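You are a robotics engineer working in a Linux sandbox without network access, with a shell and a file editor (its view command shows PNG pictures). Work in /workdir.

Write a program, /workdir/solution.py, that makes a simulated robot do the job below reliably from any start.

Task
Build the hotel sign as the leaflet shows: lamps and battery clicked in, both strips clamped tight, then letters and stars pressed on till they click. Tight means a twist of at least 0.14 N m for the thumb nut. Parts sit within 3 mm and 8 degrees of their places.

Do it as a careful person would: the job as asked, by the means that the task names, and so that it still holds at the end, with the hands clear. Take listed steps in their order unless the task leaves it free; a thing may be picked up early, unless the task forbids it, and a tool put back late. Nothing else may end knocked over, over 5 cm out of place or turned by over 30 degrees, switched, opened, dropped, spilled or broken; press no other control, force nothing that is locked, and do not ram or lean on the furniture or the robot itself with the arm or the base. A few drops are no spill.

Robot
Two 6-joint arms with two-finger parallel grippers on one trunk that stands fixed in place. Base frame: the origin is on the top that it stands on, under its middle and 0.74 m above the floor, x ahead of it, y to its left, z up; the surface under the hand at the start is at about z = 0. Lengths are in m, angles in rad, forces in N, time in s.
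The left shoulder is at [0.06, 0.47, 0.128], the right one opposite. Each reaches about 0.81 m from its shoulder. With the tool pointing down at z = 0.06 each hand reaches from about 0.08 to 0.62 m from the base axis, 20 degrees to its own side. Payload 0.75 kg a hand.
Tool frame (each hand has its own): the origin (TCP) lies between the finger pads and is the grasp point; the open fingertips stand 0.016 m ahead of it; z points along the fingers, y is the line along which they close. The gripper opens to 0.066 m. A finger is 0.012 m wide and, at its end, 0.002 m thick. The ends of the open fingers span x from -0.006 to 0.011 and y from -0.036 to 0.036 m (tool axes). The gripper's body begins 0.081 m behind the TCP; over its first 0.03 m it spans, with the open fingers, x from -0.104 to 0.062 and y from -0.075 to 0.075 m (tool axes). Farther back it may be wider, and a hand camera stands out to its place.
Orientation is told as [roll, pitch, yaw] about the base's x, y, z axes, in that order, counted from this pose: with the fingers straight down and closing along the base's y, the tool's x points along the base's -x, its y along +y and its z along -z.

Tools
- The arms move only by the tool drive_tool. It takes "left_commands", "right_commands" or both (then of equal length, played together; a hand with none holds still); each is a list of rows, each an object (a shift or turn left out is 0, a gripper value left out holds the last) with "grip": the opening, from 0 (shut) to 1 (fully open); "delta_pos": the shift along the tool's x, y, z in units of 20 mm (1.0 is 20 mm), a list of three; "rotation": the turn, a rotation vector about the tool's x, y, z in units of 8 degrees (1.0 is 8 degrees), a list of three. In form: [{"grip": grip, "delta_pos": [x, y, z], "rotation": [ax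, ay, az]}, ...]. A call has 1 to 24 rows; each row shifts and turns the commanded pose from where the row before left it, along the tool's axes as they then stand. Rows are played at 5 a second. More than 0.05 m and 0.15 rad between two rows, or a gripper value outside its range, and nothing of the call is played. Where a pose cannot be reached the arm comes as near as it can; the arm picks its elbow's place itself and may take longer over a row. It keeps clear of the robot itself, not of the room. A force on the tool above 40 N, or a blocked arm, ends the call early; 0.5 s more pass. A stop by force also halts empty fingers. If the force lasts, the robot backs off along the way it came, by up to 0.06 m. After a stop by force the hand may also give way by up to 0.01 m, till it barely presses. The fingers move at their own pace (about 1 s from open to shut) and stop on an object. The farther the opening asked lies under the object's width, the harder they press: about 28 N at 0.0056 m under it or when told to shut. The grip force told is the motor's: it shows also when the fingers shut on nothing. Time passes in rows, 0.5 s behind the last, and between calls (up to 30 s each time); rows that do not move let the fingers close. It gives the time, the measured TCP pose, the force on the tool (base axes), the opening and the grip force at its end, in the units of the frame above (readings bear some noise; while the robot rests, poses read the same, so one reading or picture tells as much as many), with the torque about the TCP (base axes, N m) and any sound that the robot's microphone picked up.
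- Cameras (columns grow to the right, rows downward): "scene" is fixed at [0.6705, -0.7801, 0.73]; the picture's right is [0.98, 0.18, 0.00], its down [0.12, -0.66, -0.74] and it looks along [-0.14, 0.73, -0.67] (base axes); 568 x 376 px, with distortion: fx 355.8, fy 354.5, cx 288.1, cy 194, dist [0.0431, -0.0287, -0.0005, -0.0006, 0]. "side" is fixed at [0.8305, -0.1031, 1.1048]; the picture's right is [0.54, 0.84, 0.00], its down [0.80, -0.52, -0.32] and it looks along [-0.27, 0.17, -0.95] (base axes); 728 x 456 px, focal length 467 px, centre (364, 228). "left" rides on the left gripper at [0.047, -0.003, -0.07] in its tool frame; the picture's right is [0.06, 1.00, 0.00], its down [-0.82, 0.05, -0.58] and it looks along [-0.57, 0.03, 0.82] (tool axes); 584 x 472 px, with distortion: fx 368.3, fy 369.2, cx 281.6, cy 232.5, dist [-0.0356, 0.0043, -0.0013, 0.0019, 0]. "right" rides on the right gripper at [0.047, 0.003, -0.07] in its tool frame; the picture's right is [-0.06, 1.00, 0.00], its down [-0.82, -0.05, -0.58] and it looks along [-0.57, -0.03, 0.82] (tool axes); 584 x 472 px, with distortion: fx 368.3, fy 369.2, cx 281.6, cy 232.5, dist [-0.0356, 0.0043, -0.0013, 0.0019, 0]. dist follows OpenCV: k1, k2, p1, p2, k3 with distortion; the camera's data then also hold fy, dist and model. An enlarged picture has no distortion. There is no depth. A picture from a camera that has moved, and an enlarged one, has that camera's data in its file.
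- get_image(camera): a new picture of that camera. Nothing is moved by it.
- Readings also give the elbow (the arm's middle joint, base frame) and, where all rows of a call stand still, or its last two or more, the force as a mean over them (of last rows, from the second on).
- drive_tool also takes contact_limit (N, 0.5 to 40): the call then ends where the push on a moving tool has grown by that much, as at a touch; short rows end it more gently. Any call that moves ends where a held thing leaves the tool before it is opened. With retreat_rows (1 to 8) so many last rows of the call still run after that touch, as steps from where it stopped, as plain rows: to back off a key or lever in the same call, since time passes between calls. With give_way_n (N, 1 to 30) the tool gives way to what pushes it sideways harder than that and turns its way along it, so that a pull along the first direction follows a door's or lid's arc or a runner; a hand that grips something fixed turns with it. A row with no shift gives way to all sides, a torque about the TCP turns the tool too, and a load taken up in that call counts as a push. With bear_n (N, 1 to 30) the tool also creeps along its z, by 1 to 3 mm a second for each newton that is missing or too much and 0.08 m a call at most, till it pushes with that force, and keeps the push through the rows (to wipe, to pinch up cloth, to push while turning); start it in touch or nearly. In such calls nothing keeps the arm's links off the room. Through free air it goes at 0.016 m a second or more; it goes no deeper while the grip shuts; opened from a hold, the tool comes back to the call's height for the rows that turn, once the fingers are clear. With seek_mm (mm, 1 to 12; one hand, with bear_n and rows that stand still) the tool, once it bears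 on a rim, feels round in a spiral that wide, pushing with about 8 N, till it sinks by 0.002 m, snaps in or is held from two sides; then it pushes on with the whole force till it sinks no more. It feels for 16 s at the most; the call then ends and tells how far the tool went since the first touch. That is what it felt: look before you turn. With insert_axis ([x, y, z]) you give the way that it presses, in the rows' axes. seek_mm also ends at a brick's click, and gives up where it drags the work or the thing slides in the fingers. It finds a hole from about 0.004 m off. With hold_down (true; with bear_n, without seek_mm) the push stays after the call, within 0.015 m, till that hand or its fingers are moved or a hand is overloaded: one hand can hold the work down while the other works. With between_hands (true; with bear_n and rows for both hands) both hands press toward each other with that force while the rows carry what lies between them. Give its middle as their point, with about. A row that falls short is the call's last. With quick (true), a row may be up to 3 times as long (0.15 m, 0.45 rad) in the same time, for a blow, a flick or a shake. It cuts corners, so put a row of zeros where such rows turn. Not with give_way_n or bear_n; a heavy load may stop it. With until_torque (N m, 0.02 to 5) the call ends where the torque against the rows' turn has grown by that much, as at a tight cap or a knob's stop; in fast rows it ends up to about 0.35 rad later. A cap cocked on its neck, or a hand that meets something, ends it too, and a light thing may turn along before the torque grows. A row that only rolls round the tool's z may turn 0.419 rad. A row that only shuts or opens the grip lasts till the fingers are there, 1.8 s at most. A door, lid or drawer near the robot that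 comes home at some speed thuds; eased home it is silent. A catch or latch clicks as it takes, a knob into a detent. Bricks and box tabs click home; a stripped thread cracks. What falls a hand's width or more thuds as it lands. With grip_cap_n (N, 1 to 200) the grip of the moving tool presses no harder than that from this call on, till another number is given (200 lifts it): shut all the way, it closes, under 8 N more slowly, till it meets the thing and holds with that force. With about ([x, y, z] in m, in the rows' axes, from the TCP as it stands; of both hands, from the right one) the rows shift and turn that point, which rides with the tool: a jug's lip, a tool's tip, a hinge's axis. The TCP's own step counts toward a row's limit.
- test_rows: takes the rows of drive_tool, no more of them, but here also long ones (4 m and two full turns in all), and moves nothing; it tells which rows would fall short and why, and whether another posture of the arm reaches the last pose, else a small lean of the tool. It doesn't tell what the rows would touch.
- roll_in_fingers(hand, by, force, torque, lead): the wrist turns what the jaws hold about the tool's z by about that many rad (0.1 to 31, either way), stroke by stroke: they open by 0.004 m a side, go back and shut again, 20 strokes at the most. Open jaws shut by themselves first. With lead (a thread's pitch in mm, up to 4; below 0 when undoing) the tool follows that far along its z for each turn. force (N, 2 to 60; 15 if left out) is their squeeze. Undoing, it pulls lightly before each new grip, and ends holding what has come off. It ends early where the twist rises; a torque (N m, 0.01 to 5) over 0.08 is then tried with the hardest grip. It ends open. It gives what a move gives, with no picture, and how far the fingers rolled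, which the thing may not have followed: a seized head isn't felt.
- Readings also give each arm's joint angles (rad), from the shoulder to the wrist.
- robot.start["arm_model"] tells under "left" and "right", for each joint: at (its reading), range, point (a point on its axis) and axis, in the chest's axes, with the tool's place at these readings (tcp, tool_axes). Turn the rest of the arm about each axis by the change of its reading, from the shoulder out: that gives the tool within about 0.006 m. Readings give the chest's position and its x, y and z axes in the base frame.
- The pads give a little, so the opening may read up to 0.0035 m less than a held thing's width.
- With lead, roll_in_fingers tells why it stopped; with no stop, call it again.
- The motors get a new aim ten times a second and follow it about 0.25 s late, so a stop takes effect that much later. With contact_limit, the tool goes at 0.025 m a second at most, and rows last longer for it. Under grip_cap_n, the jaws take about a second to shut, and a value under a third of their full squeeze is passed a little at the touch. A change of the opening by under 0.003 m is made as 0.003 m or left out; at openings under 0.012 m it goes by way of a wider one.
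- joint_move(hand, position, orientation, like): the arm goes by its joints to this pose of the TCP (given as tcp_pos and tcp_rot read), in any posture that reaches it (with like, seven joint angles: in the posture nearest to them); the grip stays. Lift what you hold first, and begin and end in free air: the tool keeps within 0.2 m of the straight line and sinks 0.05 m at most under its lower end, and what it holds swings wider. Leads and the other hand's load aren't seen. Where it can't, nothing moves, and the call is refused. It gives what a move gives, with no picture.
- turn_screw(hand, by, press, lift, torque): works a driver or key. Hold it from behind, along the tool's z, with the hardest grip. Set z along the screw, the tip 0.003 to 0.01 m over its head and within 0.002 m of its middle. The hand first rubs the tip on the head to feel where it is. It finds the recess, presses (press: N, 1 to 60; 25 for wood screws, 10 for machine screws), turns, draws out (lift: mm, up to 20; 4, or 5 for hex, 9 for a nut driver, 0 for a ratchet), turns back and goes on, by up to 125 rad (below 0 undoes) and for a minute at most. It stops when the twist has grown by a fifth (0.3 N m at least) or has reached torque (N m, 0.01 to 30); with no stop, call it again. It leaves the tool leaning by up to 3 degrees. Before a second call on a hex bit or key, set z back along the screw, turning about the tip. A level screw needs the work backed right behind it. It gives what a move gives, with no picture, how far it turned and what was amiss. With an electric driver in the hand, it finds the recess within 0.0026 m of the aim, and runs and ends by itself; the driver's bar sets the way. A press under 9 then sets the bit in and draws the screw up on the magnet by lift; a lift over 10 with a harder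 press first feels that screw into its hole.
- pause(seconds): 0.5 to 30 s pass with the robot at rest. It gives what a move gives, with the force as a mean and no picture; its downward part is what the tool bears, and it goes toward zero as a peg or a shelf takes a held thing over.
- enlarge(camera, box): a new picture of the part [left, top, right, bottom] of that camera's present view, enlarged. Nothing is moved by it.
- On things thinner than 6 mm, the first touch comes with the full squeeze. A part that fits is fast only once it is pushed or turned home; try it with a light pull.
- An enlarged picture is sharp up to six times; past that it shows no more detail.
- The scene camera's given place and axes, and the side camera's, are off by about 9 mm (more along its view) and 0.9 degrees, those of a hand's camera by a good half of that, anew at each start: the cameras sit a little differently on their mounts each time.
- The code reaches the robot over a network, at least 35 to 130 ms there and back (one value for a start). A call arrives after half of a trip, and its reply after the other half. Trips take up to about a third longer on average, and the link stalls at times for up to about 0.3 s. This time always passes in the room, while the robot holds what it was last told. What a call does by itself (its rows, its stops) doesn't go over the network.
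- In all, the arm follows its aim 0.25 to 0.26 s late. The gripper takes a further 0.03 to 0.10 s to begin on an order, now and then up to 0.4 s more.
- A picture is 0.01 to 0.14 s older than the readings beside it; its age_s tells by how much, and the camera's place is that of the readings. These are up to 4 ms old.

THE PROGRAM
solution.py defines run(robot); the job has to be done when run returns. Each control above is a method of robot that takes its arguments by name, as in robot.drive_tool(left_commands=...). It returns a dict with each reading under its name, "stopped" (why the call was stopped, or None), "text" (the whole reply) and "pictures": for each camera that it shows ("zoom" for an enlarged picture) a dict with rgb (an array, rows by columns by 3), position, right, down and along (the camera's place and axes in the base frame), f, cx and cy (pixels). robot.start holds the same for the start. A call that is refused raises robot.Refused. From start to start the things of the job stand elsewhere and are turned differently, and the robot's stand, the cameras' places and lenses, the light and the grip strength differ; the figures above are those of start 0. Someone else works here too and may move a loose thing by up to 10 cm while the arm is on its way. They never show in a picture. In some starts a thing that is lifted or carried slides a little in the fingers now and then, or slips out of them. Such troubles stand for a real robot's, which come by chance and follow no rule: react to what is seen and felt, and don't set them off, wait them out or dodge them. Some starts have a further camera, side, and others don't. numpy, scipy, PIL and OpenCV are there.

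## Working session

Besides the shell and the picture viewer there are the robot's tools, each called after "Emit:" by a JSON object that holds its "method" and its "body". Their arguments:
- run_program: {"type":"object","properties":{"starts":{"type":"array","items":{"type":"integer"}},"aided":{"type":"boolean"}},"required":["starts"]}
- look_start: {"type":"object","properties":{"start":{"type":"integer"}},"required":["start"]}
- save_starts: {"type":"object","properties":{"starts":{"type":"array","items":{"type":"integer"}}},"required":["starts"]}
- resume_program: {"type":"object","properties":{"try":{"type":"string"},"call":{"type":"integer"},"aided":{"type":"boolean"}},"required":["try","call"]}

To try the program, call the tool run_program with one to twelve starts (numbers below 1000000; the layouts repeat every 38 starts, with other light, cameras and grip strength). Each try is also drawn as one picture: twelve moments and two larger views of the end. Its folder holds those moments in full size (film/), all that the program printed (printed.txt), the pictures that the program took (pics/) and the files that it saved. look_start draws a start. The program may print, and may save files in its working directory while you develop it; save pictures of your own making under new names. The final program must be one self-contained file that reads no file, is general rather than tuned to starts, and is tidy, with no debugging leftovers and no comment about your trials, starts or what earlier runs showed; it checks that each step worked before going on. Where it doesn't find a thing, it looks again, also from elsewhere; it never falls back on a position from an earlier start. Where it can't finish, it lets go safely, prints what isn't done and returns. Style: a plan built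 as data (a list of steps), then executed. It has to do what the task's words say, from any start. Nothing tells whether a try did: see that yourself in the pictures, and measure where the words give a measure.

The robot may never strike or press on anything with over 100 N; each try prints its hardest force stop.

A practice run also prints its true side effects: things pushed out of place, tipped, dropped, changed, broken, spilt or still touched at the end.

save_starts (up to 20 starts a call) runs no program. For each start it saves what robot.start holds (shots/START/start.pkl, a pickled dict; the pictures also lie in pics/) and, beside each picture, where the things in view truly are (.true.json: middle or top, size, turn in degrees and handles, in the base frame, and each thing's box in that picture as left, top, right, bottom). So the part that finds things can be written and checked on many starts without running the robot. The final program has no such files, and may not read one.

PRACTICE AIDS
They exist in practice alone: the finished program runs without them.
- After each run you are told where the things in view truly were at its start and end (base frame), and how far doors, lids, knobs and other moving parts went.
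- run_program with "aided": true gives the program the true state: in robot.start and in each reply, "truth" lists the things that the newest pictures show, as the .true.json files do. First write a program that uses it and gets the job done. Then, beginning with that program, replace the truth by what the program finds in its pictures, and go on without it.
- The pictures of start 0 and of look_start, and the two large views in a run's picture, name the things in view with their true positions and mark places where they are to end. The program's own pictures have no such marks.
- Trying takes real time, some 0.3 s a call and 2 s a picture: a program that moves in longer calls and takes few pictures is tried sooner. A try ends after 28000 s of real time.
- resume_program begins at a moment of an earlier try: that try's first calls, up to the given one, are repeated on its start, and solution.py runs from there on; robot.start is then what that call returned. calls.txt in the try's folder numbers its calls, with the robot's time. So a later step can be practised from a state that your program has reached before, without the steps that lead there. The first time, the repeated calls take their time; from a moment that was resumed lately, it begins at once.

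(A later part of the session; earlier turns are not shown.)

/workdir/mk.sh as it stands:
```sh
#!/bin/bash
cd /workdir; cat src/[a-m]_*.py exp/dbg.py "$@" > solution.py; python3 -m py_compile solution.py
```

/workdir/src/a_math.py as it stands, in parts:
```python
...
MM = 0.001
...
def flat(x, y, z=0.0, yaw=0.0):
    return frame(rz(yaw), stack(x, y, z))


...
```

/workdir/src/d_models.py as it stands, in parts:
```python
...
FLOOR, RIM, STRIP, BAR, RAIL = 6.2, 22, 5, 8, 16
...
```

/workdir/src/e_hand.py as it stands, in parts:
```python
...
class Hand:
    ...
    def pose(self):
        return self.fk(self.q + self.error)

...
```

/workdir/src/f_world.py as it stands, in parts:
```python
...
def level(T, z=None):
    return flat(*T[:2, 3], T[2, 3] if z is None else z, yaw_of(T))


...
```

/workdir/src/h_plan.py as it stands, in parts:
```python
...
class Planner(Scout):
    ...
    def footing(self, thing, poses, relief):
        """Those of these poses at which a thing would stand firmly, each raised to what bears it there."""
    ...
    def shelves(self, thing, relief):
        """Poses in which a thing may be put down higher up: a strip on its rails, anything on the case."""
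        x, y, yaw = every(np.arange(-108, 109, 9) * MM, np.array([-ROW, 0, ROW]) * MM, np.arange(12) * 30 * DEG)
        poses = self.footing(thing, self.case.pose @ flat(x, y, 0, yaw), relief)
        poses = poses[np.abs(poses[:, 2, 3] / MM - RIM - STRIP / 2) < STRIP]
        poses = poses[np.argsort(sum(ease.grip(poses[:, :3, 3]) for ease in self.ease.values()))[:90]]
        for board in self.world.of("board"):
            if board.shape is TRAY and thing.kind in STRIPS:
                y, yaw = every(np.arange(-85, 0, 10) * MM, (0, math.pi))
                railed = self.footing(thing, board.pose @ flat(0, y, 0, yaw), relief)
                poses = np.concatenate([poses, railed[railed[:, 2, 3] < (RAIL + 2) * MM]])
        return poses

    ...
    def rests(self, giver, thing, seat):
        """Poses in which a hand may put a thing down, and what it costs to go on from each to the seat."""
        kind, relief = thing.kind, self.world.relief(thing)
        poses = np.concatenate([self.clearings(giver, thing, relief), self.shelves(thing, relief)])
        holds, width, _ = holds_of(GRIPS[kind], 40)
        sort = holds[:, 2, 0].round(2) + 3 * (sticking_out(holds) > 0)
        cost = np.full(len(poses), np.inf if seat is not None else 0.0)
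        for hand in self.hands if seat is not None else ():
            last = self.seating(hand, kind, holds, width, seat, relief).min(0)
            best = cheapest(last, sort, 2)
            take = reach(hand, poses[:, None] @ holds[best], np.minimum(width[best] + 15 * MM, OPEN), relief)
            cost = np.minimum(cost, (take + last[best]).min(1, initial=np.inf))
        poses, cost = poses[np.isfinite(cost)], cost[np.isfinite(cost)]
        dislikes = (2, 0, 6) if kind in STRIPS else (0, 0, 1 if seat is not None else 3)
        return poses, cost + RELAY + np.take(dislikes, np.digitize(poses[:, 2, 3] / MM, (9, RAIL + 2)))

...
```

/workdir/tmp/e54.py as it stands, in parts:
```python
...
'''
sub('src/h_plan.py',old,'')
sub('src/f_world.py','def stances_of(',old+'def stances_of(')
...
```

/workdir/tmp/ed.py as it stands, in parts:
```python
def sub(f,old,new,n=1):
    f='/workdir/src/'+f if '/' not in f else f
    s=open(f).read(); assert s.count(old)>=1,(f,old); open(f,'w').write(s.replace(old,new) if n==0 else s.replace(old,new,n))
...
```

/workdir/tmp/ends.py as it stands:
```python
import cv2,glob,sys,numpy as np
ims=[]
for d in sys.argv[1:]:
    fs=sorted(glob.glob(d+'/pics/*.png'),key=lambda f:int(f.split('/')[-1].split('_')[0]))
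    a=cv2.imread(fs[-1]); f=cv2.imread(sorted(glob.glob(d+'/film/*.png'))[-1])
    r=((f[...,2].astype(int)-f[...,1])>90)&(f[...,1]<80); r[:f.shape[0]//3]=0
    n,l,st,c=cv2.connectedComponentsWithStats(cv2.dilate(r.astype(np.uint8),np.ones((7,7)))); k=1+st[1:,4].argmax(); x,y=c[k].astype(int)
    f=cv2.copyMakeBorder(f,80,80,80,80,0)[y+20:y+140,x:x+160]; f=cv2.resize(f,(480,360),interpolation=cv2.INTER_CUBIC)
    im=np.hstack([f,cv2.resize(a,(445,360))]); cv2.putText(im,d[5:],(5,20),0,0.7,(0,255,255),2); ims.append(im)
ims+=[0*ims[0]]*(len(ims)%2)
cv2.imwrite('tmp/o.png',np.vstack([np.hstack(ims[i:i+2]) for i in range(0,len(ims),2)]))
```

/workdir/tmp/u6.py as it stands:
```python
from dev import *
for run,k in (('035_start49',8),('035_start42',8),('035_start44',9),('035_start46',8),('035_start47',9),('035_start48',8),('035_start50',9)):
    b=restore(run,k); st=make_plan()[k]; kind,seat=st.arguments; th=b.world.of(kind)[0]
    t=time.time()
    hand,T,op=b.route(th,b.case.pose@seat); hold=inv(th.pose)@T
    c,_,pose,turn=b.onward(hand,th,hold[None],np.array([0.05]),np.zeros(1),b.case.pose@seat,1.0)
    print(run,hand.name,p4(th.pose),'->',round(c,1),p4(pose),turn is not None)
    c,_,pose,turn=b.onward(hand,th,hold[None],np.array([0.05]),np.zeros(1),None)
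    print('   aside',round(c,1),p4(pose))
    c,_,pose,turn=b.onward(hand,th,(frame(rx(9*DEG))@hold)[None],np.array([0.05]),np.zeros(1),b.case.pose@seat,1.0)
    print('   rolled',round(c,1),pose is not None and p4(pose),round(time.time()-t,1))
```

```bash
cd /workdir && export PYTHONPATH=$PYTHONPATH:.:tmp && cat > tmp/e56.py <<'E'
from ed import *
sub('h_plan.py','''                railed = self.footing(thing, board.pose @ flat(0, y, 0, yaw), relief)
                poses = np.concatenate([poses, railed[railed[:, 2, 3] < (RAIL + 2) * MM]])
''','''                railed = self.footing(thing, level(board.pose, 0) @ flat(0, y, 0, yaw), relief)
                poses = np.concatenate([poses, railed[railed[:, 2, 3] < board.pose[2, 3] + (RAIL + 1) * MM]])
''')
sub('h_plan.py','(9, RAIL + 2)','(9, RAIL + 3.5)')
E
python3 tmp/e56.py; python3 -u tmp/u6.py; sed -n 40,80p tmp/plan.py; ls -d runs/03[0-5]_*/world.pkl | wc -l
```

```text
035_start49 right [ 532.2 -288.8   16.6 -179.7    0.2] -> 0.4 [388.4  48.8  22.  -93.1   0. ] True
   aside 1.7 [ 532.4 -305.6   19.7 -179.7    0. ]
   rolled 3.6 [ 532.4 -305.6   19.6 -179.7    0. ] 0.4
035_start42 right [ 530.5 -334.9   16.7 -179.1    0.4] -> 3.8 [ 529.  -331.9   19.2    0.9    0. ] False
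   aside 1.5 [ 529.3 -351.9   19.2 -179.1    0. ]
   rolled 6.0 [ 529.3 -351.9   19.2 -179.1    0. ] 0.8
035_start44 right [ 528.1 -422.1   17.8  179.4    0.5] -> 0.2 [399.4 -12.5  22.   95.9   0. ] True
   aside 1.6 [ 526.6 -365.4   19.3   -0.4    0. ]
   rolled 3.3 [ 526.2 -415.4   19.2  179.6    0. ] 0.3
035_start46 right [ 526.1 -341.2   15.6 -179.6    0.8] -> 0.2 [405.9 -51.1  22.  -89.6   0. ] True
   aside 1.6 [ 526.3 -337.7   19.  -179.7    0. ]
   rolled 3.2 [ 526.3 -337.7   19.  -179.7    0. ] 0.4
035_start47 right [ 529.  -422.5   17.1 -179.9    0.5] -> 0.2 [386.9  -4.1  22.   98.9   0. ] True
   aside 1.5 [ 529.5 -415.2   20.4 -179.8    0. ]
   rolled 3.1 [ 529.5 -415.2   20.4 -179.8    0. ] 0.3
035_start48 right [ 533.  -439.9   16.  -179.8    0.3] -> 0.0 [ 360.1 -101.9   22.   -76.6    0. ] True
   aside 1.5 [ 533.7 -455.8   20.2 -179.9    0. ]
   rolled 2.8 [ 533.7 -455.8   20.2 -179.9    0. ] 0.4
035_start50 right [ 529.8 -475.1   15.3 -179.8    0.4] -> 0.0 [352.4 -53.4  22.   89.6   0. ] True
   aside 1.5 [ 530.2 -467.5   19.5 -179.8    0. ]
   rolled 2.9 [ 530.2 -467.5   19.5 -179.8    0. ] 0.3
    f=lambda P:np.round(np.c_[(0.65-P[:,1])*400,(0.82-P[:,0])*400]).astype(np.int32)
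    for t in b.world.things:
        cv2.polylines(im,[cv2.convexHull(f(apply(t.pose,t.shape.point)))],True,(0,0,0) if t.kind!='leaflet' else (0,140,255))
    for h in b.hands: cv2.circle(im,tuple(f(h.shoulder[None])[0].tolist()),int(0.58*400),(200,200,200))
    return im,f
if __name__=='__main__':
    ims=[]
    for run in sys.argv[1:]:
        t=time.process_time(); b=load(run); t1=time.process_time()-t; im,f=sketch(b); trail=[]
        print(run,'load %.0f'%t1,dry(b,trail),'\n  cpu %.0f MB %.0f'%(time.process_time()-t,resource.getrusage(resource.RUSAGE_SELF).ru_maxrss/1024),flush=True)
        for T,c in zip(trail[1:],((0,0,255),(0,180,0),(255,0,0))):
            cv2.polylines(im,[cv2.convexHull(f(apply(T,OUTLINE)))],True,c); cv2.circle(im,tuple(f(apply(T,[(0.12,-0.035,0)]))[0].tolist()),3,c,-1)
        cv2.putText(im,run,(5,20),0,0.6,(0,0,0)); cv2.imwrite(f'tmp/plan_{run}.png',im)
36
```

```bash
cd /workdir && export PYTHONPATH=$PYTHONPATH:.:tmp && (timeout 560 python3 -u tmp/plan.py 035_start49 035_start42 035_start44 035_start46 035_start47 035_start48 035_start50 > tmp/p1.txt 2>&1 & timeout 560 python3 -u tmp/plan.py 030_start20 030_start23 030_start24 030_start26 030_start27 030_start31 030_start33 > tmp/p2.txt 2>&1; wait); cat tmp/p1.txt tmp/p2.txt | cut -c1-330
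```

```text
035_start49 load 4 
  BRING [529, -9, -26] -l w26 x-104 l-15 n5-> [527, 42, -41] -r w21 x132 l-28 n15-> [421, 48, -90] (4s)
    lamp l0=0.0; lamp l-2=0.3; lamp l22=1.3; lamp l8=0.1; 
  BRING [421, 48, -90] (1s)
    battery r15=1.1; letterS r22=0.4; starS r28=1.3; bar r-22>c l-8=0.1; bar r11=0.0; nut r22>c l8=0.0; spin l29/0.0; nut r28=0.6; spin r29/0.0; 
  BRING [421, 48, -90] (1s)
    H l0=0.0; O l22=0.5; T l-8=0.0; E l15=0.2; L l-15> l28=0.9; star l0=0.1; star l15=0.2; star l28=0.7; 
  cpu 20 MB 243
035_start42 load 4 
  BRING [528, -60, 152] -l w21 x132 l22 n7-> [494, 0, 132] -r w21 x-132 l-15 n12-> [408, 7, 93] (4s)
    lamp l20=1.5; lamp l15=0.4; lamp l0=0.0; lamp l15=0.2; 
  BRING [408, 7, 93] (1s)
    battery r-8>c r33>c l15=0.6; letterS r0>c r-37=2.9; starS r22=1.1; bar r11=0.0; bar r-22>c l-15=0.3; nut r22=0.4; spin r29/0.0; nut r-22>c l8=0.0; spin l29/0.0; 
  BRING [408, 7, 93] (1s)
    H l-15>c r15=0.4; O l28=0.9; T l22=0.8; E l15=0.2; L l35> l0=0.1; star l22=0.4; star l8=0.1; star l0=0.0; 
  cpu 24 MB 303
035_start44 load 5 
  BRING [562, -25, 97] -r w26 x-53 l33 n7-> [474, -25, 80] -l w26 x54 l22 n4-> [430, 3, 89] (4s)
    lamp l13>c r15=0.2; lamp l17=0.6; lamp l11=0.1; lamp l14=0.3; 
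  BRING [430, 3, 89] (1s)
    battery r-16>c l-15> l0=0.3; letterS r22=0.7; starS r15=0.2; bar r14=0.0; bar r15>c l-15=0.3; nut r15=0.2; spin r29/0.0; nut r22>c l-8=0.1; spin l29/0.0; 
  BRING [430, 3, 89] (1s)
    H l-15>c r8=0.1; O l28>c r22=0.4; T l22=0.7; E l15=0.4; L l22=0.4; star l22=0.6; star l8=0.2; star l-7=0.0; 
  cpu 25 MB 303
035_start46 load 4 
  BRING [532, -22, -106] -r w21 x132 l0 n4-> [492, -39, -117] -l w21 x-132 l-15 n8-> [436, -53, -90] (4s)
    lamp l8=0.1; lamp l22=0.5; lamp l11>c r8=0.2; lamp l20> l28=1.0; 
  BRING [436, -53, -90] (1s)
    battery r16=0.5; letterS r-14=0.4; starS r-28=1.6; bar r-28>c l15=0.2; bar r14=0.0; nut r15>c l15=0.2; spin l29/0.1; nut r15=0.2; spin r29/0.0; 
  BRING [436, -53, -90] -r w50 x95 l8 n4-> [445, 4, -95] (2s)
    H l15=2.8; O l23> l8=0.2; T l15=0.2; E l0> l22=0.5; L l23=0.9; star l15=0.2; star l22=0.6; star l28=3.6; 
  cpu 26 MB 358
035_start47 load 4 
  BRING [595, -7, 65] -r w26 x2 l-40 n7-> [497, -43, 65] -l w21 x132 l-8 n12-> [410, -7, 104] (4s)
    lamp l23=1.5; lamp l15=0.3; lamp l0=0.0; lamp l15=0.4; 
  BRING [410, -7, 104] (1s)
    battery r-15=2.3; letterS r15=2.0; starS r7=0.1; bar r0=0.0; bar r-12>c l0=0.0; nut r22=0.4; spin r29/0.0; nut r-33=2.0; spin l29/0.0; 
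  BRING [410, -7, 104] (1s)
    H l-8>c r8=0.1; O l28=0.9; T l15=0.4; E l-7=0.6; L l18> l0=0.0; star l22=0.9; star l6=0.4; star l0=0.0; 
  cpu 23 MB 409
035_start48 load 5 
  BRING [549, -128, -38] -r w21 x132 l-37 n6-> [507, -140, -57] -r w21 x132 l-8 n8-> [450, -132, -84] -r w26 x-0 l8 n4-> [403, -95, -84] (5s)
    lamp l11=0.1; lamp l22=1.0; lamp l22>c r8=0.0; lamp l28=0.8; 
  BRING [403, -95, -84] (1s)
    battery r15=0.5; letterS r0=0.0; starS r-8=0.4; bar r8>c l15=0.2; bar r0=0.0; nut r33=1.2; spin l29/0.1; nut r22=0.4; spin r29/0.0; 
  BRING [403, -95, -84] (1s)
    H l-8=0.7; O l15=0.5; T l28=0.7; E l33=1.4; L l28>c r15=0.2; star l22=0.6; star l28=1.9; star l37>c r0=0.0; 
  cpu 25 MB 409
035_start50 load 5 
  BRING [587, -78, 98] -r w26 x-53 l33 n11-> [449, -69, 72] -l w21 x132 l-8 n8-> [390, -44, 97] (4s)
    lamp l5>c r8=0.0; lamp l22=0.5; lamp l8=0.1; lamp l15=1.5; 
  BRING [390, -44, 97] (1s)
    battery r8=1.3; letterS r8=0.1; starS r0=0.0; bar r0=0.0; bar r-15>c l0=0.0; nut r22=0.4; spin r29/0.0; nut r33=0.9; spin l29/0.0; 
  BRING [390, -44, 97] (1s)
    H l-8>c r8=0.0; O l34>c r0=0.0; T l-15> l22=0.6; E l26=0.6; L l-8=0.4; star l22=1.7; star l15=0.2; star l15=0.3; 
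  cpu 24 MB 409
030_start20 load 5 
  BRING [532, 18, 165] -l w26 x-2 l-28 n3-> [560, 54, 165] -l w21 x132 l-15 n13-> [517, -30, -152] -l w21 x-132 l-37 n15-> [412, -11, -103] (6s)
    lamp l-4=0.0; lamp l21=0.2; lamp l22=0.8; lamp l1=0.6; 
  BRING [412, -11, -103] (1s)
    battery r9=1.0; letterS r-22=0.8; starS r-22=1.1; bar r-8>c l-15=0.3; bar r14=0.0; nut r-15>c l15=0.2; spin l29/0.0; nut r22=0.4; spin r29/0.0; 
  BRING [412, -11, -103] (1s)
    H l-1=0.0; O l28> l8=0.0; T l-15> l15=0.2; E l15=0.5; L l15> l28=0.8; star l15=0.2; star l22=0.4; star l28=0.9; 
  cpu 24 MB 243
030_start23 load 4 
  BRING [534, -78, 16] -r w21 x-132 l0 n10-> [474, -155, 44] -r w26 x106 l-22 n11-> [390, -105, 80] -r w26 x-105 l0 n2-> [406, -87, 84] (5s)
    lamp l12>c r8=0.0; lamp l10>c r8=0.0; lamp l22=0.8; lamp l15>c r15=0.2; 
  BRING [406, -87, 84] (1s)
    battery r-8=1.2; letterS r0=0.1; starS r0=0.0; bar r8=0.0; bar r22>c l-8=0.2; nut r15=0.2; spin r29/0.0; nut r28=0.7; spin l29/0.3; 
  BRING [406, -87, 84] (1s)
    H l-15>c r8=0.0; O l37>c r8=0.0; T l22>c r0=0.2; E l33=2.1; L l-28=4.0; star l8>c r15=0.2; star l28=0.7; star l15=0.2; 
  cpu 29 MB 297
030_start24 load 5 
  BRING [553, -153, 15] -r w21 x-132 l8 n11-> [573, -71, -20] -r w21 x-132 l8 n2-> [550, -59, -24] -r w21 x132 l33 n11-> [514, -138, -59] -r w26 x55 l0 n5-> [449, -139, -70] -r w21 x132 l0 n2-> [439, -116, -74] -r w21 x132 l0 n2-> [430, -92, -78] (9s)
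    lamp l8=0.4; lamp l9>c r8=0.3; lamp l22>c r8=0.0; lamp l38=1.0; 
  BRING [430, -92, -78] (1s)
    battery r-1=0.3; letterS r-1=0.0; starS r-9=0.2; bar r22>c l-15=0.4; bar r1=0.0; nut r37=1.1; spin l29/0.2; nut r22=0.4; spin r29/0.0; 
  BRING [430, -92, -78] (1s)
    H l-15=1.7; O l-33> l22=0.6; T l33>c r0=0.0; E l30>c r8=0.0; L l28>c r15=0.2; star l28=0.6; star l28>c r15=0.2; star l23>c r28=0.6; 
  cpu 31 MB 307
030_start26 load 5 
  BRING [521, -82, 2] -r w21 x-132 l0 n13-> [593, -141, 44] -r w26 x57 l33 n5-> [524, -150, 53] -r w26 x-105 l0 n5-> [579, -123, 64] -r w26 x57 l37 n12-> [432, -89, 93] (7s)
    lamp l15>c r8=0.2; lamp l16>c r15=0.2; lamp l23=0.8; lamp l28>c r15=0.2; 
  BRING [432, -89, 93] (1s)
    battery r15=2.1; letterS r8=0.1; starS r0=0.0; bar r0=0.0; bar r20>c l33> l8=0.2; nut r0=0.0; spin r29/0.0; nut r37=1.7; spin l29/0.5; 
  BRING [432, -89, 93] (1s)
    H l21>c r15=0.2; O l38>c r8=0.0; T l22>c r15=0.4; E l28> l33=1.3; L l-9> l28=0.7; star l10>c r8=0.0; star l28=1.4; star l15=0.4; 
  cpu 30 MB 355
030_start27 load 5 
  BRING [546, 85, 175] -l w21 x132 l0 n4-> [510, 69, -173] -l w26 x105 l-8 n5-> [509, 114, 171] (4s)
    lamp l28=1.2; lamp l8=0.1; lamp l0=0.0; lamp l26=2.2; 
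  BRING [509, 114, 171] -l w21 x132 l22 n6-> [560, 88, -172] -r w21 x132 l28 n8-> [564, 24, -147] -l w21 x-132 l-37 n13-> [472, 38, -104] -l w21 x-132 l0 n4-> [450, 6, -93] (6s)
    battery r15=0.6; letterS r15=0.3; starS r28=0.9; bar r-28>c l-22=1.2; bar r-13=0.0; nut r22>c l22=0.4; spin l29/0.0; nut r28=0.6; spin r29/0.0; 
  BRING [450, 6, -93] -l w50 x-94 l15 n4-> [441, 56, -84] (2s)
    H l8=0.0; O l22=0.7; T l-8> l8=0.0; E l22=0.5; L l-22> l28=1.5; star l-9=0.0; star l22=0.4; star l37=2.1; 
  cpu 29 MB 373
030_start31 load 4 
  BRING [534, -157, -15] -r w21 x-132 l-8 n9-> [477, -89, -41] -r w21 x132 l-15 n12-> [391, -93, -80] (5s)
    lamp l8=0.1; lamp l22=1.0; lamp l15>c r8=0.0; lamp l22=0.7; 
  BRING [391, -93, -80] (1s)
    battery r1=0.3; letterS r0=0.0; starS r-15=0.4; bar r8>c l15=0.3; bar r0=0.0; nut r-22=0.9; spin l29/0.0; nut r22=0.4; spin r29/0.0; 
  BRING [391, -93, -80] (1s)
    H l-1=0.5; O l43>c r8=0.1; T l28=0.6; E l28=1.9; L l37>c r8=0.0; star l22=0.4; star l28=1.2; star l37>c r0=0.0; 
  cpu 23 MB 421
030_start33 load 4 
  BRING [540, -89, -15] -r w21 x132 l-40 n11-> [472, -129, -51] -l w26 x-103 l-28 n9-> [544, -91, -80] -r w26 x104 l15 n6-> [490, -94, -99] (5s)
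    lamp l22=1.3; lamp l15> r-15=1.8; lamp l22> r0=0.0; lamp l33>c r33=1.6; 
  BRING [490, -94, -99] (1s)
    battery r15=0.9; letterS r-15=0.7; starS r28=0.6; bar r28>c l33=1.2; bar r25=0.2; nut r15> l28=0.6; spin l0/inf; nut r15=0.2; spin r29/0.0; 
  BRING [490, -94, -99] (1s)
    H l28=0.7; O l-41> l37=1.8; T l43>c r22=0.4; E l18> r8=0.0; L l-37> r0=0.0; star l40=1.4; star l15> r22=0.8; star l22> r15=0.2; 
  cpu 25 MB 471
```

```bash
cd /workdir && ./mk.sh exp/none.py && python3 tmp/ends.py runs/035_start4[24678] runs/035_start50
```

```text
(no output)
```

View /workdir/tmp/o.png

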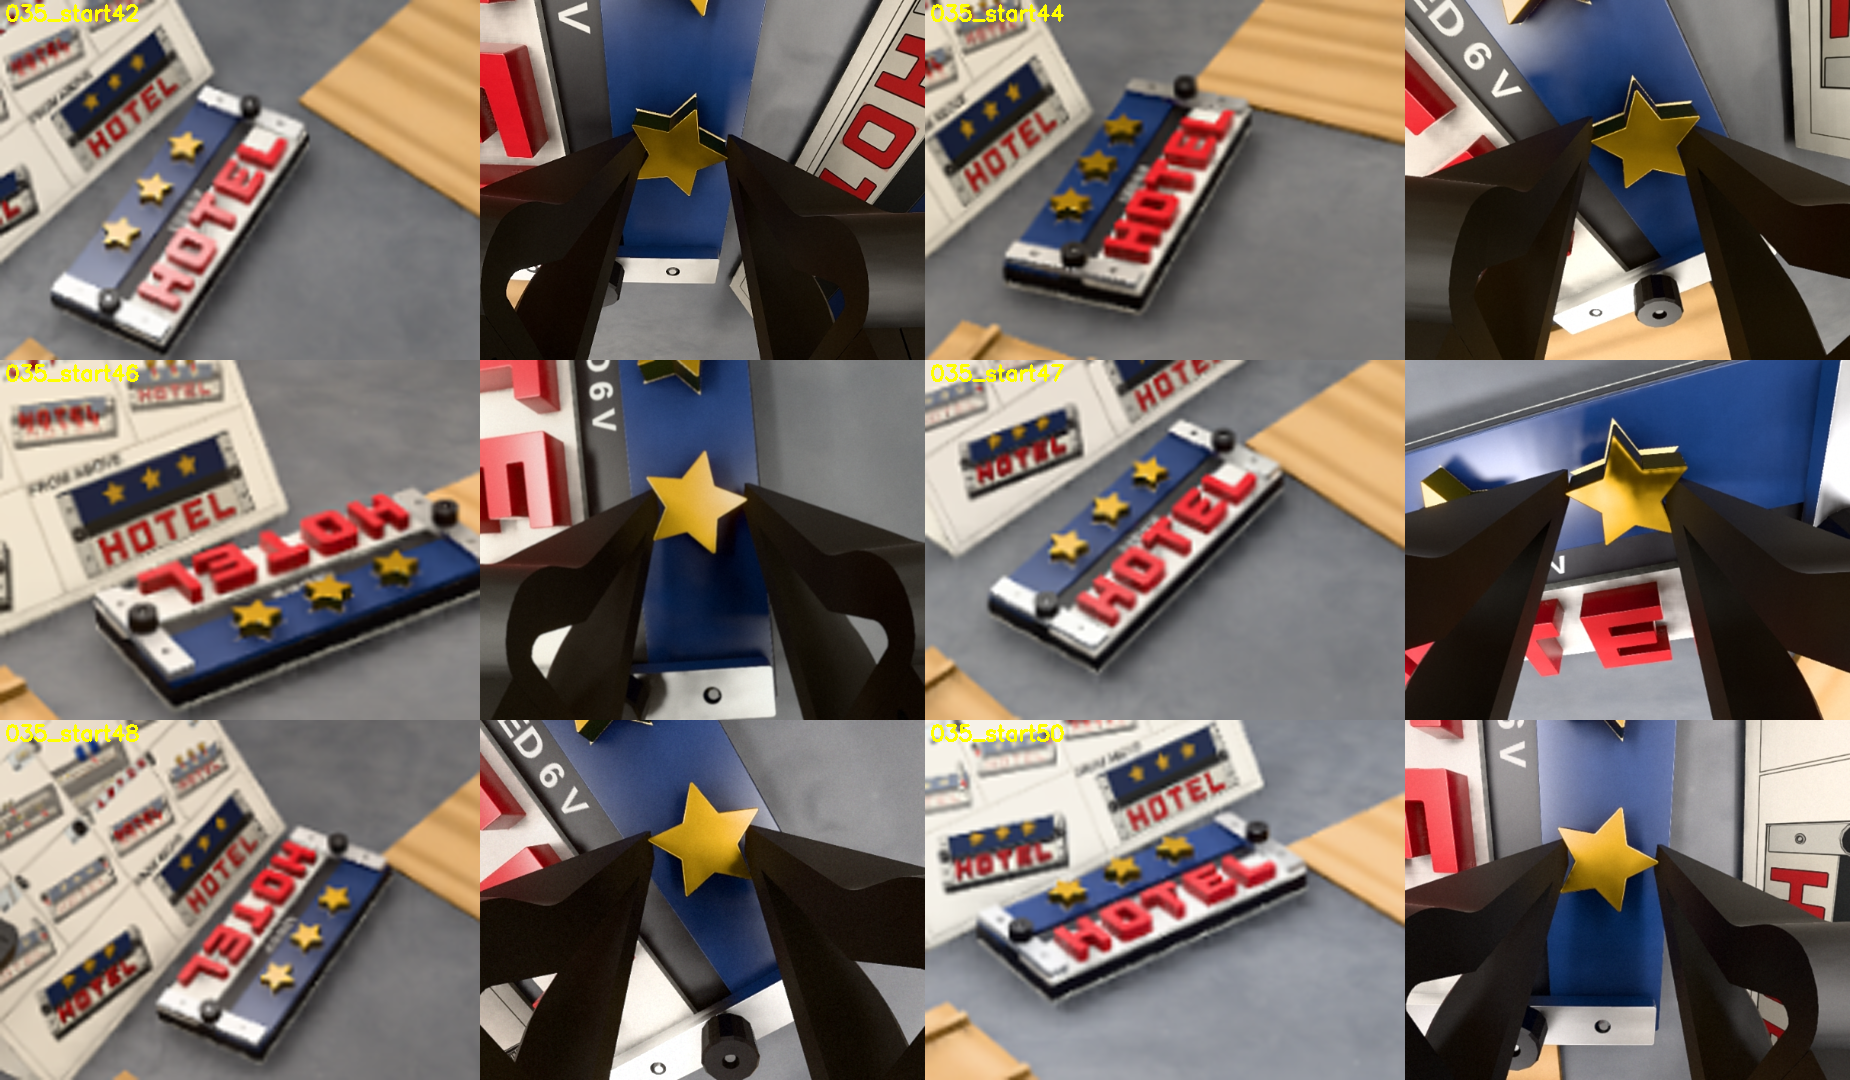

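Emit:
{"method": "run_program", "body": {"starts": [49,53,42,54,55,56,58,60]}}

```text
start 49: the program ran to its end; ended at 1731 s after 1423 calls; force stops 0; side effects: none; picture: runs/037_start49/film.png
truly, at the start (base frame, m): light box case middle [0.529, -0.011, 0.024], turned -27.0 degrees; letter strip middle [0.53, -0.293, 0.022], turned 180.0 degrees; star strip middle [0.53, -0.375, 0.022], turned 180.0 degrees; clamp bar middle [0.46, -0.229, 0.02], turned 90.0 degrees; clamp bar middle [0.46, -0.177, 0.02], turned 90.0 degrees; lamp module middle [0.378, 0.261, 0.012], turned 179.0 degrees; lamp module middle [0.461, 0.345, 0.013], turned 90.0 degrees; lamp module middle [0.399, 0.453, 0.013], turned 59.0 degrees; lamp module middle [0.492, 0.425, 0.013], turned 90.0 degrees; battery pack middle [0.559, -0.2, 0.014], turned 2.0 degrees; thumb nut middle [0.64, -0.222, 0.013], turned -25.0 degrees; thumb nut middle [0.65, -0.178, 0.013], turned 90.0 degrees; h-shaped letter middle [0.571, 0.451, 0.013], turned 12.0 degrees; o-shaped letter middle [0.642, 0.25, 0.013], turned 16.0 degrees; t-shaped letter middle [0.648, 0.474, 0.012], turned 90.0 degrees; e-shaped letter middle [0.479, 0.273, 0.013], turned -51.0 degrees
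truly, at the end (base frame, m): light box case middle [0.417, 0.045, 0.024], turned -91.0 degrees; letter strip middle [0.382, 0.046, 0.028], turned -91.0 degrees; star strip middle [0.452, 0.044, 0.028], turned -91.0 degrees; clamp bar middle [0.413, -0.085, 0.031], turned -91.0 degrees; clamp bar middle [0.42, 0.176, 0.031], turned 89.0 degrees; lamp module middle [0.382, 0.046, 0.013], turned -92.0 degrees; lamp module middle [0.38, -0.03, 0.013], turned 88.0 degrees; lamp module middle [0.452, 0.074, 0.013], turned 89.0 degrees; lamp module middle [0.384, 0.122, 0.013], turned -91.0 degrees; battery pack middle [0.45, -0.018, 0.014], turned -91.0 degrees; thumb nut middle [0.42, 0.176, 0.042], turned -137.0 degrees; thumb nut middle [0.414, -0.086, 0.042], turned 145.0 degrees; h-shaped letter middle [0.384, 0.138, 0.034], turned 89.0 degrees; o-shaped letter middle [0.383, 0.092, 0.034], turned -92.0 degrees; t-shaped letter middle [0.382, 0.046, 0.034], turned -92.0 degrees; e-shaped letter middle [0.381, 0.0, 0.034], turned -91.0 degrees
lay on the letter strip: the letter strip doesn't go on
lay on the letter strip: the letter strip doesn't go on
The thumb nut is tight; the wrist read a twist of 0.37 N m.
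The thumb nut is tight; the wrist read a twist of 0.37 N m.
DONE

start 53: the program ran to its end; ended at 1549 s after 1116 calls; force stops 0; side effects: none; picture: runs/037_start53/film.png
truly, at the start (base frame, m): light box case middle [0.544, -0.182, 0.024], turned 8.0 degrees; letter strip middle [0.53, -0.443, 0.022], turned 180.0 degrees; star strip middle [0.53, -0.525, 0.022], turned 180.0 degrees; clamp bar middle [0.46, -0.379, 0.02], turned 90.0 degrees; clamp bar middle [0.46, -0.327, 0.02], turned 90.0 degrees; lamp module middle [0.554, 0.134, 0.013], turned 83.0 degrees; lamp module middle [0.346, 0.209, 0.007], turned -60.0 degrees; lamp module middle [0.418, 0.254, 0.013], turned 1.0 degrees; lamp module middle [0.478, 0.272, 0.013], turned 119.0 degrees; battery pack middle [0.565, -0.328, 0.014], turned 75.0 degrees; thumb nut middle [0.65, -0.38, 0.013], turned 90.0 degrees; thumb nut middle [0.65, -0.328, 0.013], turned 90.0 degrees; h-shaped letter middle [0.551, 0.21, 0.013], turned 173.0 degrees; o-shaped letter middle [0.61, 0.06, 0.011], turned -146.0 degrees; t-shaped letter middle [0.666, 0.31, 0.013], turned 105.0 degrees; e-shaped letter middle [0.437, 0.189, 0.013], turned 11.0 degrees
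truly, at the end (base frame, m): light box case middle [0.497, -0.101, 0.024], turned -90.0 degrees; letter strip middle [0.461, -0.101, 0.028], turned -90.0 degrees; star strip middle [0.531, -0.102, 0.028], turned -90.0 degrees; clamp bar middle [0.497, 0.029, 0.031], turned 90.0 degrees; clamp bar middle [0.496, -0.232, 0.031], turned -90.0 degrees; lamp module middle [0.532, -0.071, 0.013], turned 90.0 degrees; lamp module middle [0.461, -0.177, 0.013], turned -90.0 degrees; lamp module middle [0.462, -0.025, 0.013], turned 90.0 degrees; lamp module middle [0.462, -0.101, 0.013], turned 89.0 degrees; battery pack middle [0.531, -0.163, 0.014], turned -90.0 degrees; thumb nut middle [0.498, 0.03, 0.042], turned 146.0 degrees; thumb nut middle [0.496, -0.232, 0.042], turned -2.0 degrees; h-shaped letter middle [0.462, -0.009, 0.034], turned -90.0 degrees; o-shaped letter middle [0.462, -0.055, 0.034], turned -91.0 degrees; t-shaped letter middle [0.461, -0.101, 0.034], turned -91.0 degrees; e-shaped letter middle [0.461, -0.147, 0.034], turned -90.0 degrees
lay on a clamp bar: the arm was stopped on its way: stopped (left hand): the held thing left the tool; the commanded pose is now the measured one
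The thumb nut is tight; the wrist read a twist of 0.34 N m.
The thumb nut is tight; the wrist read a twist of 0.38 N m.
press on the E: the E isn't where it was
press on the L: the L isn't where it was
DONE

start 42: the program ran to its end; ended at 1359 s after 1021 calls; force stops 0; side effects: none; picture: runs/037_start42/film.png
truly, at the start (base frame, m): light box case middle [0.529, -0.056, 0.024], turned 153.0 degrees; letter strip middle [0.536, -0.339, 0.022], turned -179.0 degrees; star strip middle [0.538, -0.421, 0.022], turned -179.0 degrees; clamp bar middle [0.458, -0.267, 0.02], turned 85.0 degrees; clamp bar middle [0.464, -0.224, 0.02], turned 91.0 degrees; lamp module middle [0.417, 0.215, 0.013], turned 90.0 degrees; lamp module middle [0.344, 0.416, 0.007], turned 112.0 degrees; lamp module middle [0.368, 0.305, 0.01], turned -22.0 degrees; lamp module middle [0.428, 0.384, 0.013], turned -147.0 degrees; battery pack middle [0.59, -0.25, 0.014], turned 91.0 degrees; thumb nut middle [0.655, -0.274, 0.013], turned 91.0 degrees; thumb nut middle [0.654, -0.222, 0.013], turned 91.0 degrees; h-shaped letter middle [0.561, 0.302, 0.013], turned 99.0 degrees; o-shaped letter middle [0.624, 0.235, 0.013], turned 128.0 degrees; t-shaped letter middle [0.634, 0.411, 0.013], turned 33.0 degrees; e-shaped letter middle [0.549, 0.172, 0.013], turned 172.0 degrees
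truly, at the end (base frame, m): light box case middle [0.398, 0.01, 0.024], turned 99.0 degrees; letter strip middle [0.432, 0.016, 0.028], turned 99.0 degrees; star strip middle [0.364, 0.005, 0.028], turned 99.0 degrees; clamp bar middle [0.378, 0.139, 0.031], turned 99.0 degrees; clamp bar middle [0.418, -0.12, 0.031], turned 99.0 degrees; lamp module middle [0.42, 0.091, 0.013], turned 99.0 degrees; lamp module middle [0.444, -0.059, 0.013], turned -81.0 degrees; lamp module middle [0.367, -0.025, 0.013], turned 99.0 degrees; lamp module middle [0.432, 0.016, 0.013], turned -81.0 degrees; battery pack middle [0.353, 0.066, 0.014], turned 98.0 degrees; thumb nut middle [0.418, -0.119, 0.042], turned 156.0 degrees; thumb nut middle [0.377, 0.14, 0.042], turned 105.0 degrees; h-shaped letter middle [0.447, -0.075, 0.034], turned -82.0 degrees; o-shaped letter middle [0.44, -0.029, 0.034], turned 98.0 degrees; t-shaped letter middle [0.432, 0.016, 0.034], turned 99.0 degrees; e-shaped letter middle [0.425, 0.061, 0.034], turned 99.0 degrees
The thumb nut is tight; the wrist read a twist of 0.39 N m.
The thumb nut is tight; the wrist read a twist of 0.34 N m.
DONE

start 54: the program ran to its end; ended at 1566 s after 1129 calls; force stops 0; side effects: none; picture: runs/037_start54/film.png
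truly, at the start (base frame, m): light box case middle [0.516, -0.071, 0.024], turned 146.0 degrees; letter strip middle [0.53, -0.393, 0.022], turned 180.0 degrees; star strip middle [0.53, -0.475, 0.022], turned 180.0 degrees; clamp bar middle [0.394, -0.328, 0.016], turned -81.0 degrees; clamp bar middle [0.46, -0.277, 0.02], turned 90.0 degrees; lamp module middle [0.42, 0.14, 0.013], turned -125.0 degrees; lamp module middle [0.419, 0.276, 0.013], turned 90.0 degrees; lamp module middle [0.354, 0.249, 0.007], turned 23.0 degrees; lamp module middle [0.369, 0.361, 0.01], turned -67.0 degrees; battery pack middle [0.585, -0.305, 0.014], turned 90.0 degrees; thumb nut middle [0.631, -0.331, 0.013], turned 137.0 degrees; thumb nut middle [0.65, -0.278, 0.013], turned 90.0 degrees; h-shaped letter middle [0.583, 0.301, 0.013], turned -88.0 degrees; o-shaped letter middle [0.656, 0.185, 0.013], turned -6.0 degrees; t-shaped letter middle [0.617, 0.375, 0.012], turned 100.0 degrees; e-shaped letter middle [0.572, 0.127, 0.013], turned -111.0 degrees
truly, at the end (base frame, m): light box case middle [0.458, -0.025, 0.024], turned 93.0 degrees; letter strip middle [0.493, -0.022, 0.028], turned 93.0 degrees; star strip middle [0.423, -0.027, 0.028], turned 94.0 degrees; clamp bar middle [0.45, 0.105, 0.031], turned -86.0 degrees; clamp bar middle [0.466, -0.155, 0.031], turned -86.0 degrees; lamp module middle [0.489, 0.053, 0.013], turned -87.0 degrees; lamp module middle [0.493, -0.023, 0.013], turned -86.0 degrees; lamp module middle [0.425, -0.057, 0.013], turned 93.0 degrees; lamp module middle [0.498, -0.099, 0.013], turned 94.0 degrees; battery pack middle [0.419, 0.035, 0.014], turned -87.0 degrees; thumb nut middle [0.466, -0.156, 0.042], turned -154.0 degrees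; thumb nut middle [0.45, 0.106, 0.042], turned -179.0 degrees; h-shaped letter middle [0.499, -0.114, 0.034], turned 94.0 degrees; o-shaped letter middle [0.496, -0.068, 0.034], turned -86.0 degrees; t-shaped letter middle [0.493, -0.022, 0.034], turned 94.0 degrees; e-shaped letter middle [0.491, 0.024, 0.034], turned 94.0 degrees
The thumb nut is tight; the wrist read a twist of 0.30 N m.
put on a thumb nut: the nut isn't where it was
The thumb nut is tight; the wrist read a twist of 0.39 N m.
press on the star: the star has slipped
DONE

start 55: the program ran to its end; ended at 1436 s after 1087 calls; force stops 0; side effects: none; picture: runs/037_start55/film.png
truly, at the start (base frame, m): light box case middle [0.509, -0.082, 0.024], turned -161.0 degrees; letter strip middle [0.53, -0.443, 0.022], turned 180.0 degrees; star strip middle [0.53, -0.525, 0.022], turned 180.0 degrees; clamp bar middle [0.425, -0.381, 0.019], turned 94.0 degrees; clamp bar middle [0.46, -0.327, 0.02], turned 90.0 degrees; lamp module middle [0.495, 0.095, 0.013], turned -157.0 degrees; lamp module middle [0.445, 0.22, 0.013], turned -109.0 degrees; lamp module middle [0.366, 0.249, 0.01], turned -151.0 degrees; lamp module middle [0.458, 0.288, 0.013], turned 29.0 degrees; battery pack middle [0.585, -0.355, 0.014], turned 90.0 degrees; thumb nut middle [0.661, -0.363, 0.013], turned -178.0 degrees; thumb nut middle [0.65, -0.328, 0.013], turned 90.0 degrees; h-shaped letter middle [0.577, 0.211, 0.013], turned -155.0 degrees; o-shaped letter middle [0.642, 0.115, 0.013], turned 90.0 degrees; t-shaped letter middle [0.66, 0.251, 0.013], turned 150.0 degrees; e-shaped letter middle [0.386, 0.154, 0.013], turned -178.0 degrees
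truly, at the end (base frame, m): light box case middle [0.391, -0.08, 0.024], turned -82.0 degrees; letter strip middle [0.356, -0.085, 0.028], turned -82.0 degrees; star strip middle [0.425, -0.075, 0.028], turned -82.0 degrees; clamp bar middle [0.374, 0.049, 0.031], turned -82.0 degrees; clamp bar middle [0.41, -0.21, 0.031], turned -82.0 degrees; lamp module middle [0.422, -0.046, 0.013], turned 98.0 degrees; lamp module middle [0.357, -0.085, 0.013], turned -82.0 degrees; lamp module middle [0.346, -0.01, 0.013], turned -82.0 degrees; lamp module middle [0.367, -0.161, 0.013], turned -82.0 degrees; battery pack middle [0.435, -0.137, 0.014], turned -82.0 degrees; thumb nut middle [0.41, -0.21, 0.042], turned 95.0 degrees; thumb nut middle [0.373, 0.049, 0.042], turned 161.0 degrees; h-shaped letter middle [0.344, 0.006, 0.034], turned -82.0 degrees; o-shaped letter middle [0.35, -0.04, 0.034], turned 98.0 degrees; t-shaped letter middle [0.356, -0.085, 0.034], turned -82.0 degrees; e-shaped letter middle [0.363, -0.131, 0.034], turned -82.0 degrees
The thumb nut is tight; the wrist read a twist of 0.40 N m.
The thumb nut is tight; the wrist read a twist of 0.40 N m.
DONE

start 56: the program ran to its end; ended at 1447 s after 1070 calls; force stops 0; side effects: none; picture: runs/037_start56/film.png
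truly, at the start (base frame, m): light box case middle [0.551, -0.012, 0.024], turned 159.0 degrees; letter strip middle [0.53, -0.343, 0.022], turned 180.0 degrees; star strip middle [0.53, -0.425, 0.022], turned 180.0 degrees; clamp bar middle [0.46, -0.279, 0.02], turned 90.0 degrees; clamp bar middle [0.495, -0.22, 0.019], turned 70.0 degrees; lamp module middle [0.417, 0.167, 0.012], turned -38.0 degrees; lamp module middle [0.416, 0.325, 0.013], turned 80.0 degrees; lamp module middle [0.435, 0.383, 0.013], turned -45.0 degrees; lamp module middle [0.51, 0.413, 0.013], turned -39.0 degrees; battery pack middle [0.585, -0.255, 0.014], turned 90.0 degrees; thumb nut middle [0.628, -0.271, 0.013], turned 146.0 degrees; thumb nut middle [0.676, -0.231, 0.013], turned 46.0 degrees; h-shaped letter middle [0.546, 0.304, 0.013], turned -144.0 degrees; o-shaped letter middle [0.624, 0.213, 0.013], turned -85.0 degrees; t-shaped letter middle [0.643, 0.404, 0.013], turned 153.0 degrees; e-shaped letter middle [0.567, 0.215, 0.013], turned 90.0 degrees
truly, at the end (base frame, m): light box case middle [0.44, 0.01, 0.024], turned -87.0 degrees; letter strip middle [0.406, 0.008, 0.028], turned -87.0 degrees; star strip middle [0.475, 0.011, 0.028], turned -88.0 degrees; clamp bar middle [0.434, 0.141, 0.031], turned 93.0 degrees; clamp bar middle [0.446, -0.12, 0.031], turned 93.0 degrees; lamp module middle [0.405, 0.009, 0.013], turned 93.0 degrees; lamp module middle [0.474, 0.042, 0.013], turned -88.0 degrees; lamp module middle [0.402, 0.085, 0.013], turned -87.0 degrees; lamp module middle [0.408, -0.067, 0.013], turned 92.0 degrees; battery pack middle [0.478, -0.05, 0.014], turned 93.0 degrees; thumb nut middle [0.434, 0.141, 0.042], turned -148.0 degrees;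 thumb nut middle [0.446, -0.121, 0.042], turned 111.0 degrees; h-shaped letter middle [0.402, 0.1, 0.034], turned 93.0 degrees; o-shaped letter middle [0.404, 0.054, 0.034], turned -87.0 degrees; t-shaped letter middle [0.406, 0.008, 0.034], turned -88.0 degrees; e-shaped letter middle [0.408, -0.038, 0.034], turned -88.0 degrees
The thumb nut is tight; the wrist read a twist of 0.35 N m.
The thumb nut is tight; the wrist read a twist of 0.31 N m.
DONE

start 58: the program ran to its end; ended at 1298 s after 950 calls; force stops 0; side effects: none; picture: runs/037_start58/film.png
truly, at the start (base frame, m): light box case middle [0.533, 0.02, 0.024], turned 165.0 degrees; letter strip middle [0.53, -0.343, 0.022], turned 180.0 degrees; star strip middle [0.53, -0.425, 0.022], turned 180.0 degrees; clamp bar middle [0.46, -0.279, 0.02], turned 90.0 degrees; clamp bar middle [0.493, -0.222, 0.019], turned 78.0 degrees; lamp module middle [0.37, 0.274, 0.011], turned -33.0 degrees; lamp module middle [0.454, 0.424, 0.012], turned -109.0 degrees; lamp module middle [0.375, 0.428, 0.009], turned -157.0 degrees; lamp module middle [0.343, 0.333, 0.007], turned -14.0 degrees; battery pack middle [0.585, -0.255, 0.014], turned 90.0 degrees; thumb nut middle [0.637, -0.283, 0.013], turned -155.0 degrees; thumb nut middle [0.642, -0.244, 0.013], turned 86.0 degrees; h-shaped letter middle [0.567, 0.295, 0.013], turned 90.0 degrees; o-shaped letter middle [0.655, 0.221, 0.013], turned 57.0 degrees; t-shaped letter middle [0.642, 0.375, 0.013], turned 90.0 degrees; e-shaped letter middle [0.438, 0.216, 0.013], turned 176.0 degrees
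truly, at the end (base frame, m): light box case middle [0.399, -0.013, 0.024], turned -93.0 degrees; letter strip middle [0.364, -0.012, 0.028], turned -93.0 degrees; star strip middle [0.433, -0.015, 0.028], turned -93.0 degrees; clamp bar middle [0.406, 0.118, 0.031], turned 87.0 degrees; clamp bar middle [0.393, -0.144, 0.031], turned 87.0 degrees; lamp module middle [0.367, 0.065, 0.013], turned 87.0 degrees; lamp module middle [0.364, -0.011, 0.013], turned -93.0 degrees; lamp module middle [0.36, -0.087, 0.013], turned -93.0 degrees; lamp module middle [0.435, 0.016, 0.013], turned 87.0 degrees; battery pack middle [0.431, -0.076, 0.014], turned 87.0 degrees; thumb nut middle [0.405, 0.118, 0.042], turned -122.0 degrees; thumb nut middle [0.393, -0.144, 0.042], turned 158.0 degrees; h-shaped letter middle [0.369, 0.08, 0.034], turned 88.0 degrees; o-shaped letter middle [0.367, 0.034, 0.034], turned 88.0 degrees; t-shaped letter middle [0.364, -0.012, 0.034], turned -93.0 degrees; e-shaped letter middle [0.362, -0.057, 0.034], turned -93.0 degrees
The thumb nut is tight; the wrist read a twist of 0.34 N m.
The thumb nut is tight; the wrist read a twist of 0.38 N m.
press on the H: the H isn't where it was
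DONE

start 60: the program ran to its end; ended at 1389 s after 1029 calls; force stops 0; side effects: none; picture: runs/037_start60/film.png
truly, at the start (base frame, m): light box case middle [0.524, -0.137, 0.024], turned 163.0 degrees; letter strip middle [0.53, -0.443, 0.022], turned 180.0 degrees; star strip middle [0.53, -0.525, 0.022], turned 180.0 degrees; clamp bar middle [0.46, -0.379, 0.02], turned 90.0 degrees; clamp bar middle [0.46, -0.327, 0.02], turned 90.0 degrees; lamp module middle [0.43, 0.073, 0.013], turned 16.0 degrees; lamp module middle [0.462, 0.308, 0.013], turned 142.0 degrees; lamp module middle [0.4, 0.311, 0.013], turned -45.0 degrees; lamp module middle [0.44, 0.251, 0.013], turned -50.0 degrees; battery pack middle [0.56, -0.367, 0.014], turned -104.0 degrees; thumb nut middle [0.626, -0.388, 0.013], turned -67.0 degrees; thumb nut middle [0.645, -0.336, 0.013], turned 50.0 degrees; h-shaped letter middle [0.567, 0.195, 0.013], turned 90.0 degrees; o-shaped letter middle [0.687, 0.106, 0.012], turned -46.0 degrees; t-shaped letter middle [0.653, 0.301, 0.013], turned -56.0 degrees; e-shaped letter middle [0.574, 0.076, 0.013], turned -61.0 degrees
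truly, at the end (base frame, m): light box case middle [0.47, -0.173, 0.024], turned 144.0 degrees; letter strip middle [0.49, -0.145, 0.028], turned 144.0 degrees; star strip middle [0.449, -0.201, 0.028], turned 144.0 degrees; clamp bar middle [0.576, -0.251, 0.031], turned -36.0 degrees; clamp bar middle [0.364, -0.096, 0.031], turned 144.0 degrees; lamp module middle [0.473, -0.219, 0.013], turned 144.0 degrees; lamp module middle [0.552, -0.19, 0.013], turned 144.0 degrees; lamp module middle [0.49, -0.145, 0.013], turned -36.0 degrees; lamp module middle [0.429, -0.1, 0.013], turned -36.0 degrees; battery pack middle [0.399, -0.165, 0.014], turned 143.0 degrees; thumb nut middle [0.576, -0.25, 0.042], turned -55.0 degrees; thumb nut middle [0.364, -0.096, 0.042], turned 106.0 degrees; h-shaped letter middle [0.564, -0.199, 0.034], turned -36.0 degrees; o-shaped letter middle [0.527, -0.172, 0.034], turned -36.0 degrees; t-shaped letter middle [0.49, -0.145, 0.034], turned 144.0 degrees; e-shaped letter middle [0.453, -0.118, 0.034], turned 144.0 degrees
The thumb nut is tight; the wrist read a twist of 0.35 N m.
The thumb nut is tight; the wrist read a twist of 0.39 N m.
DONE
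```

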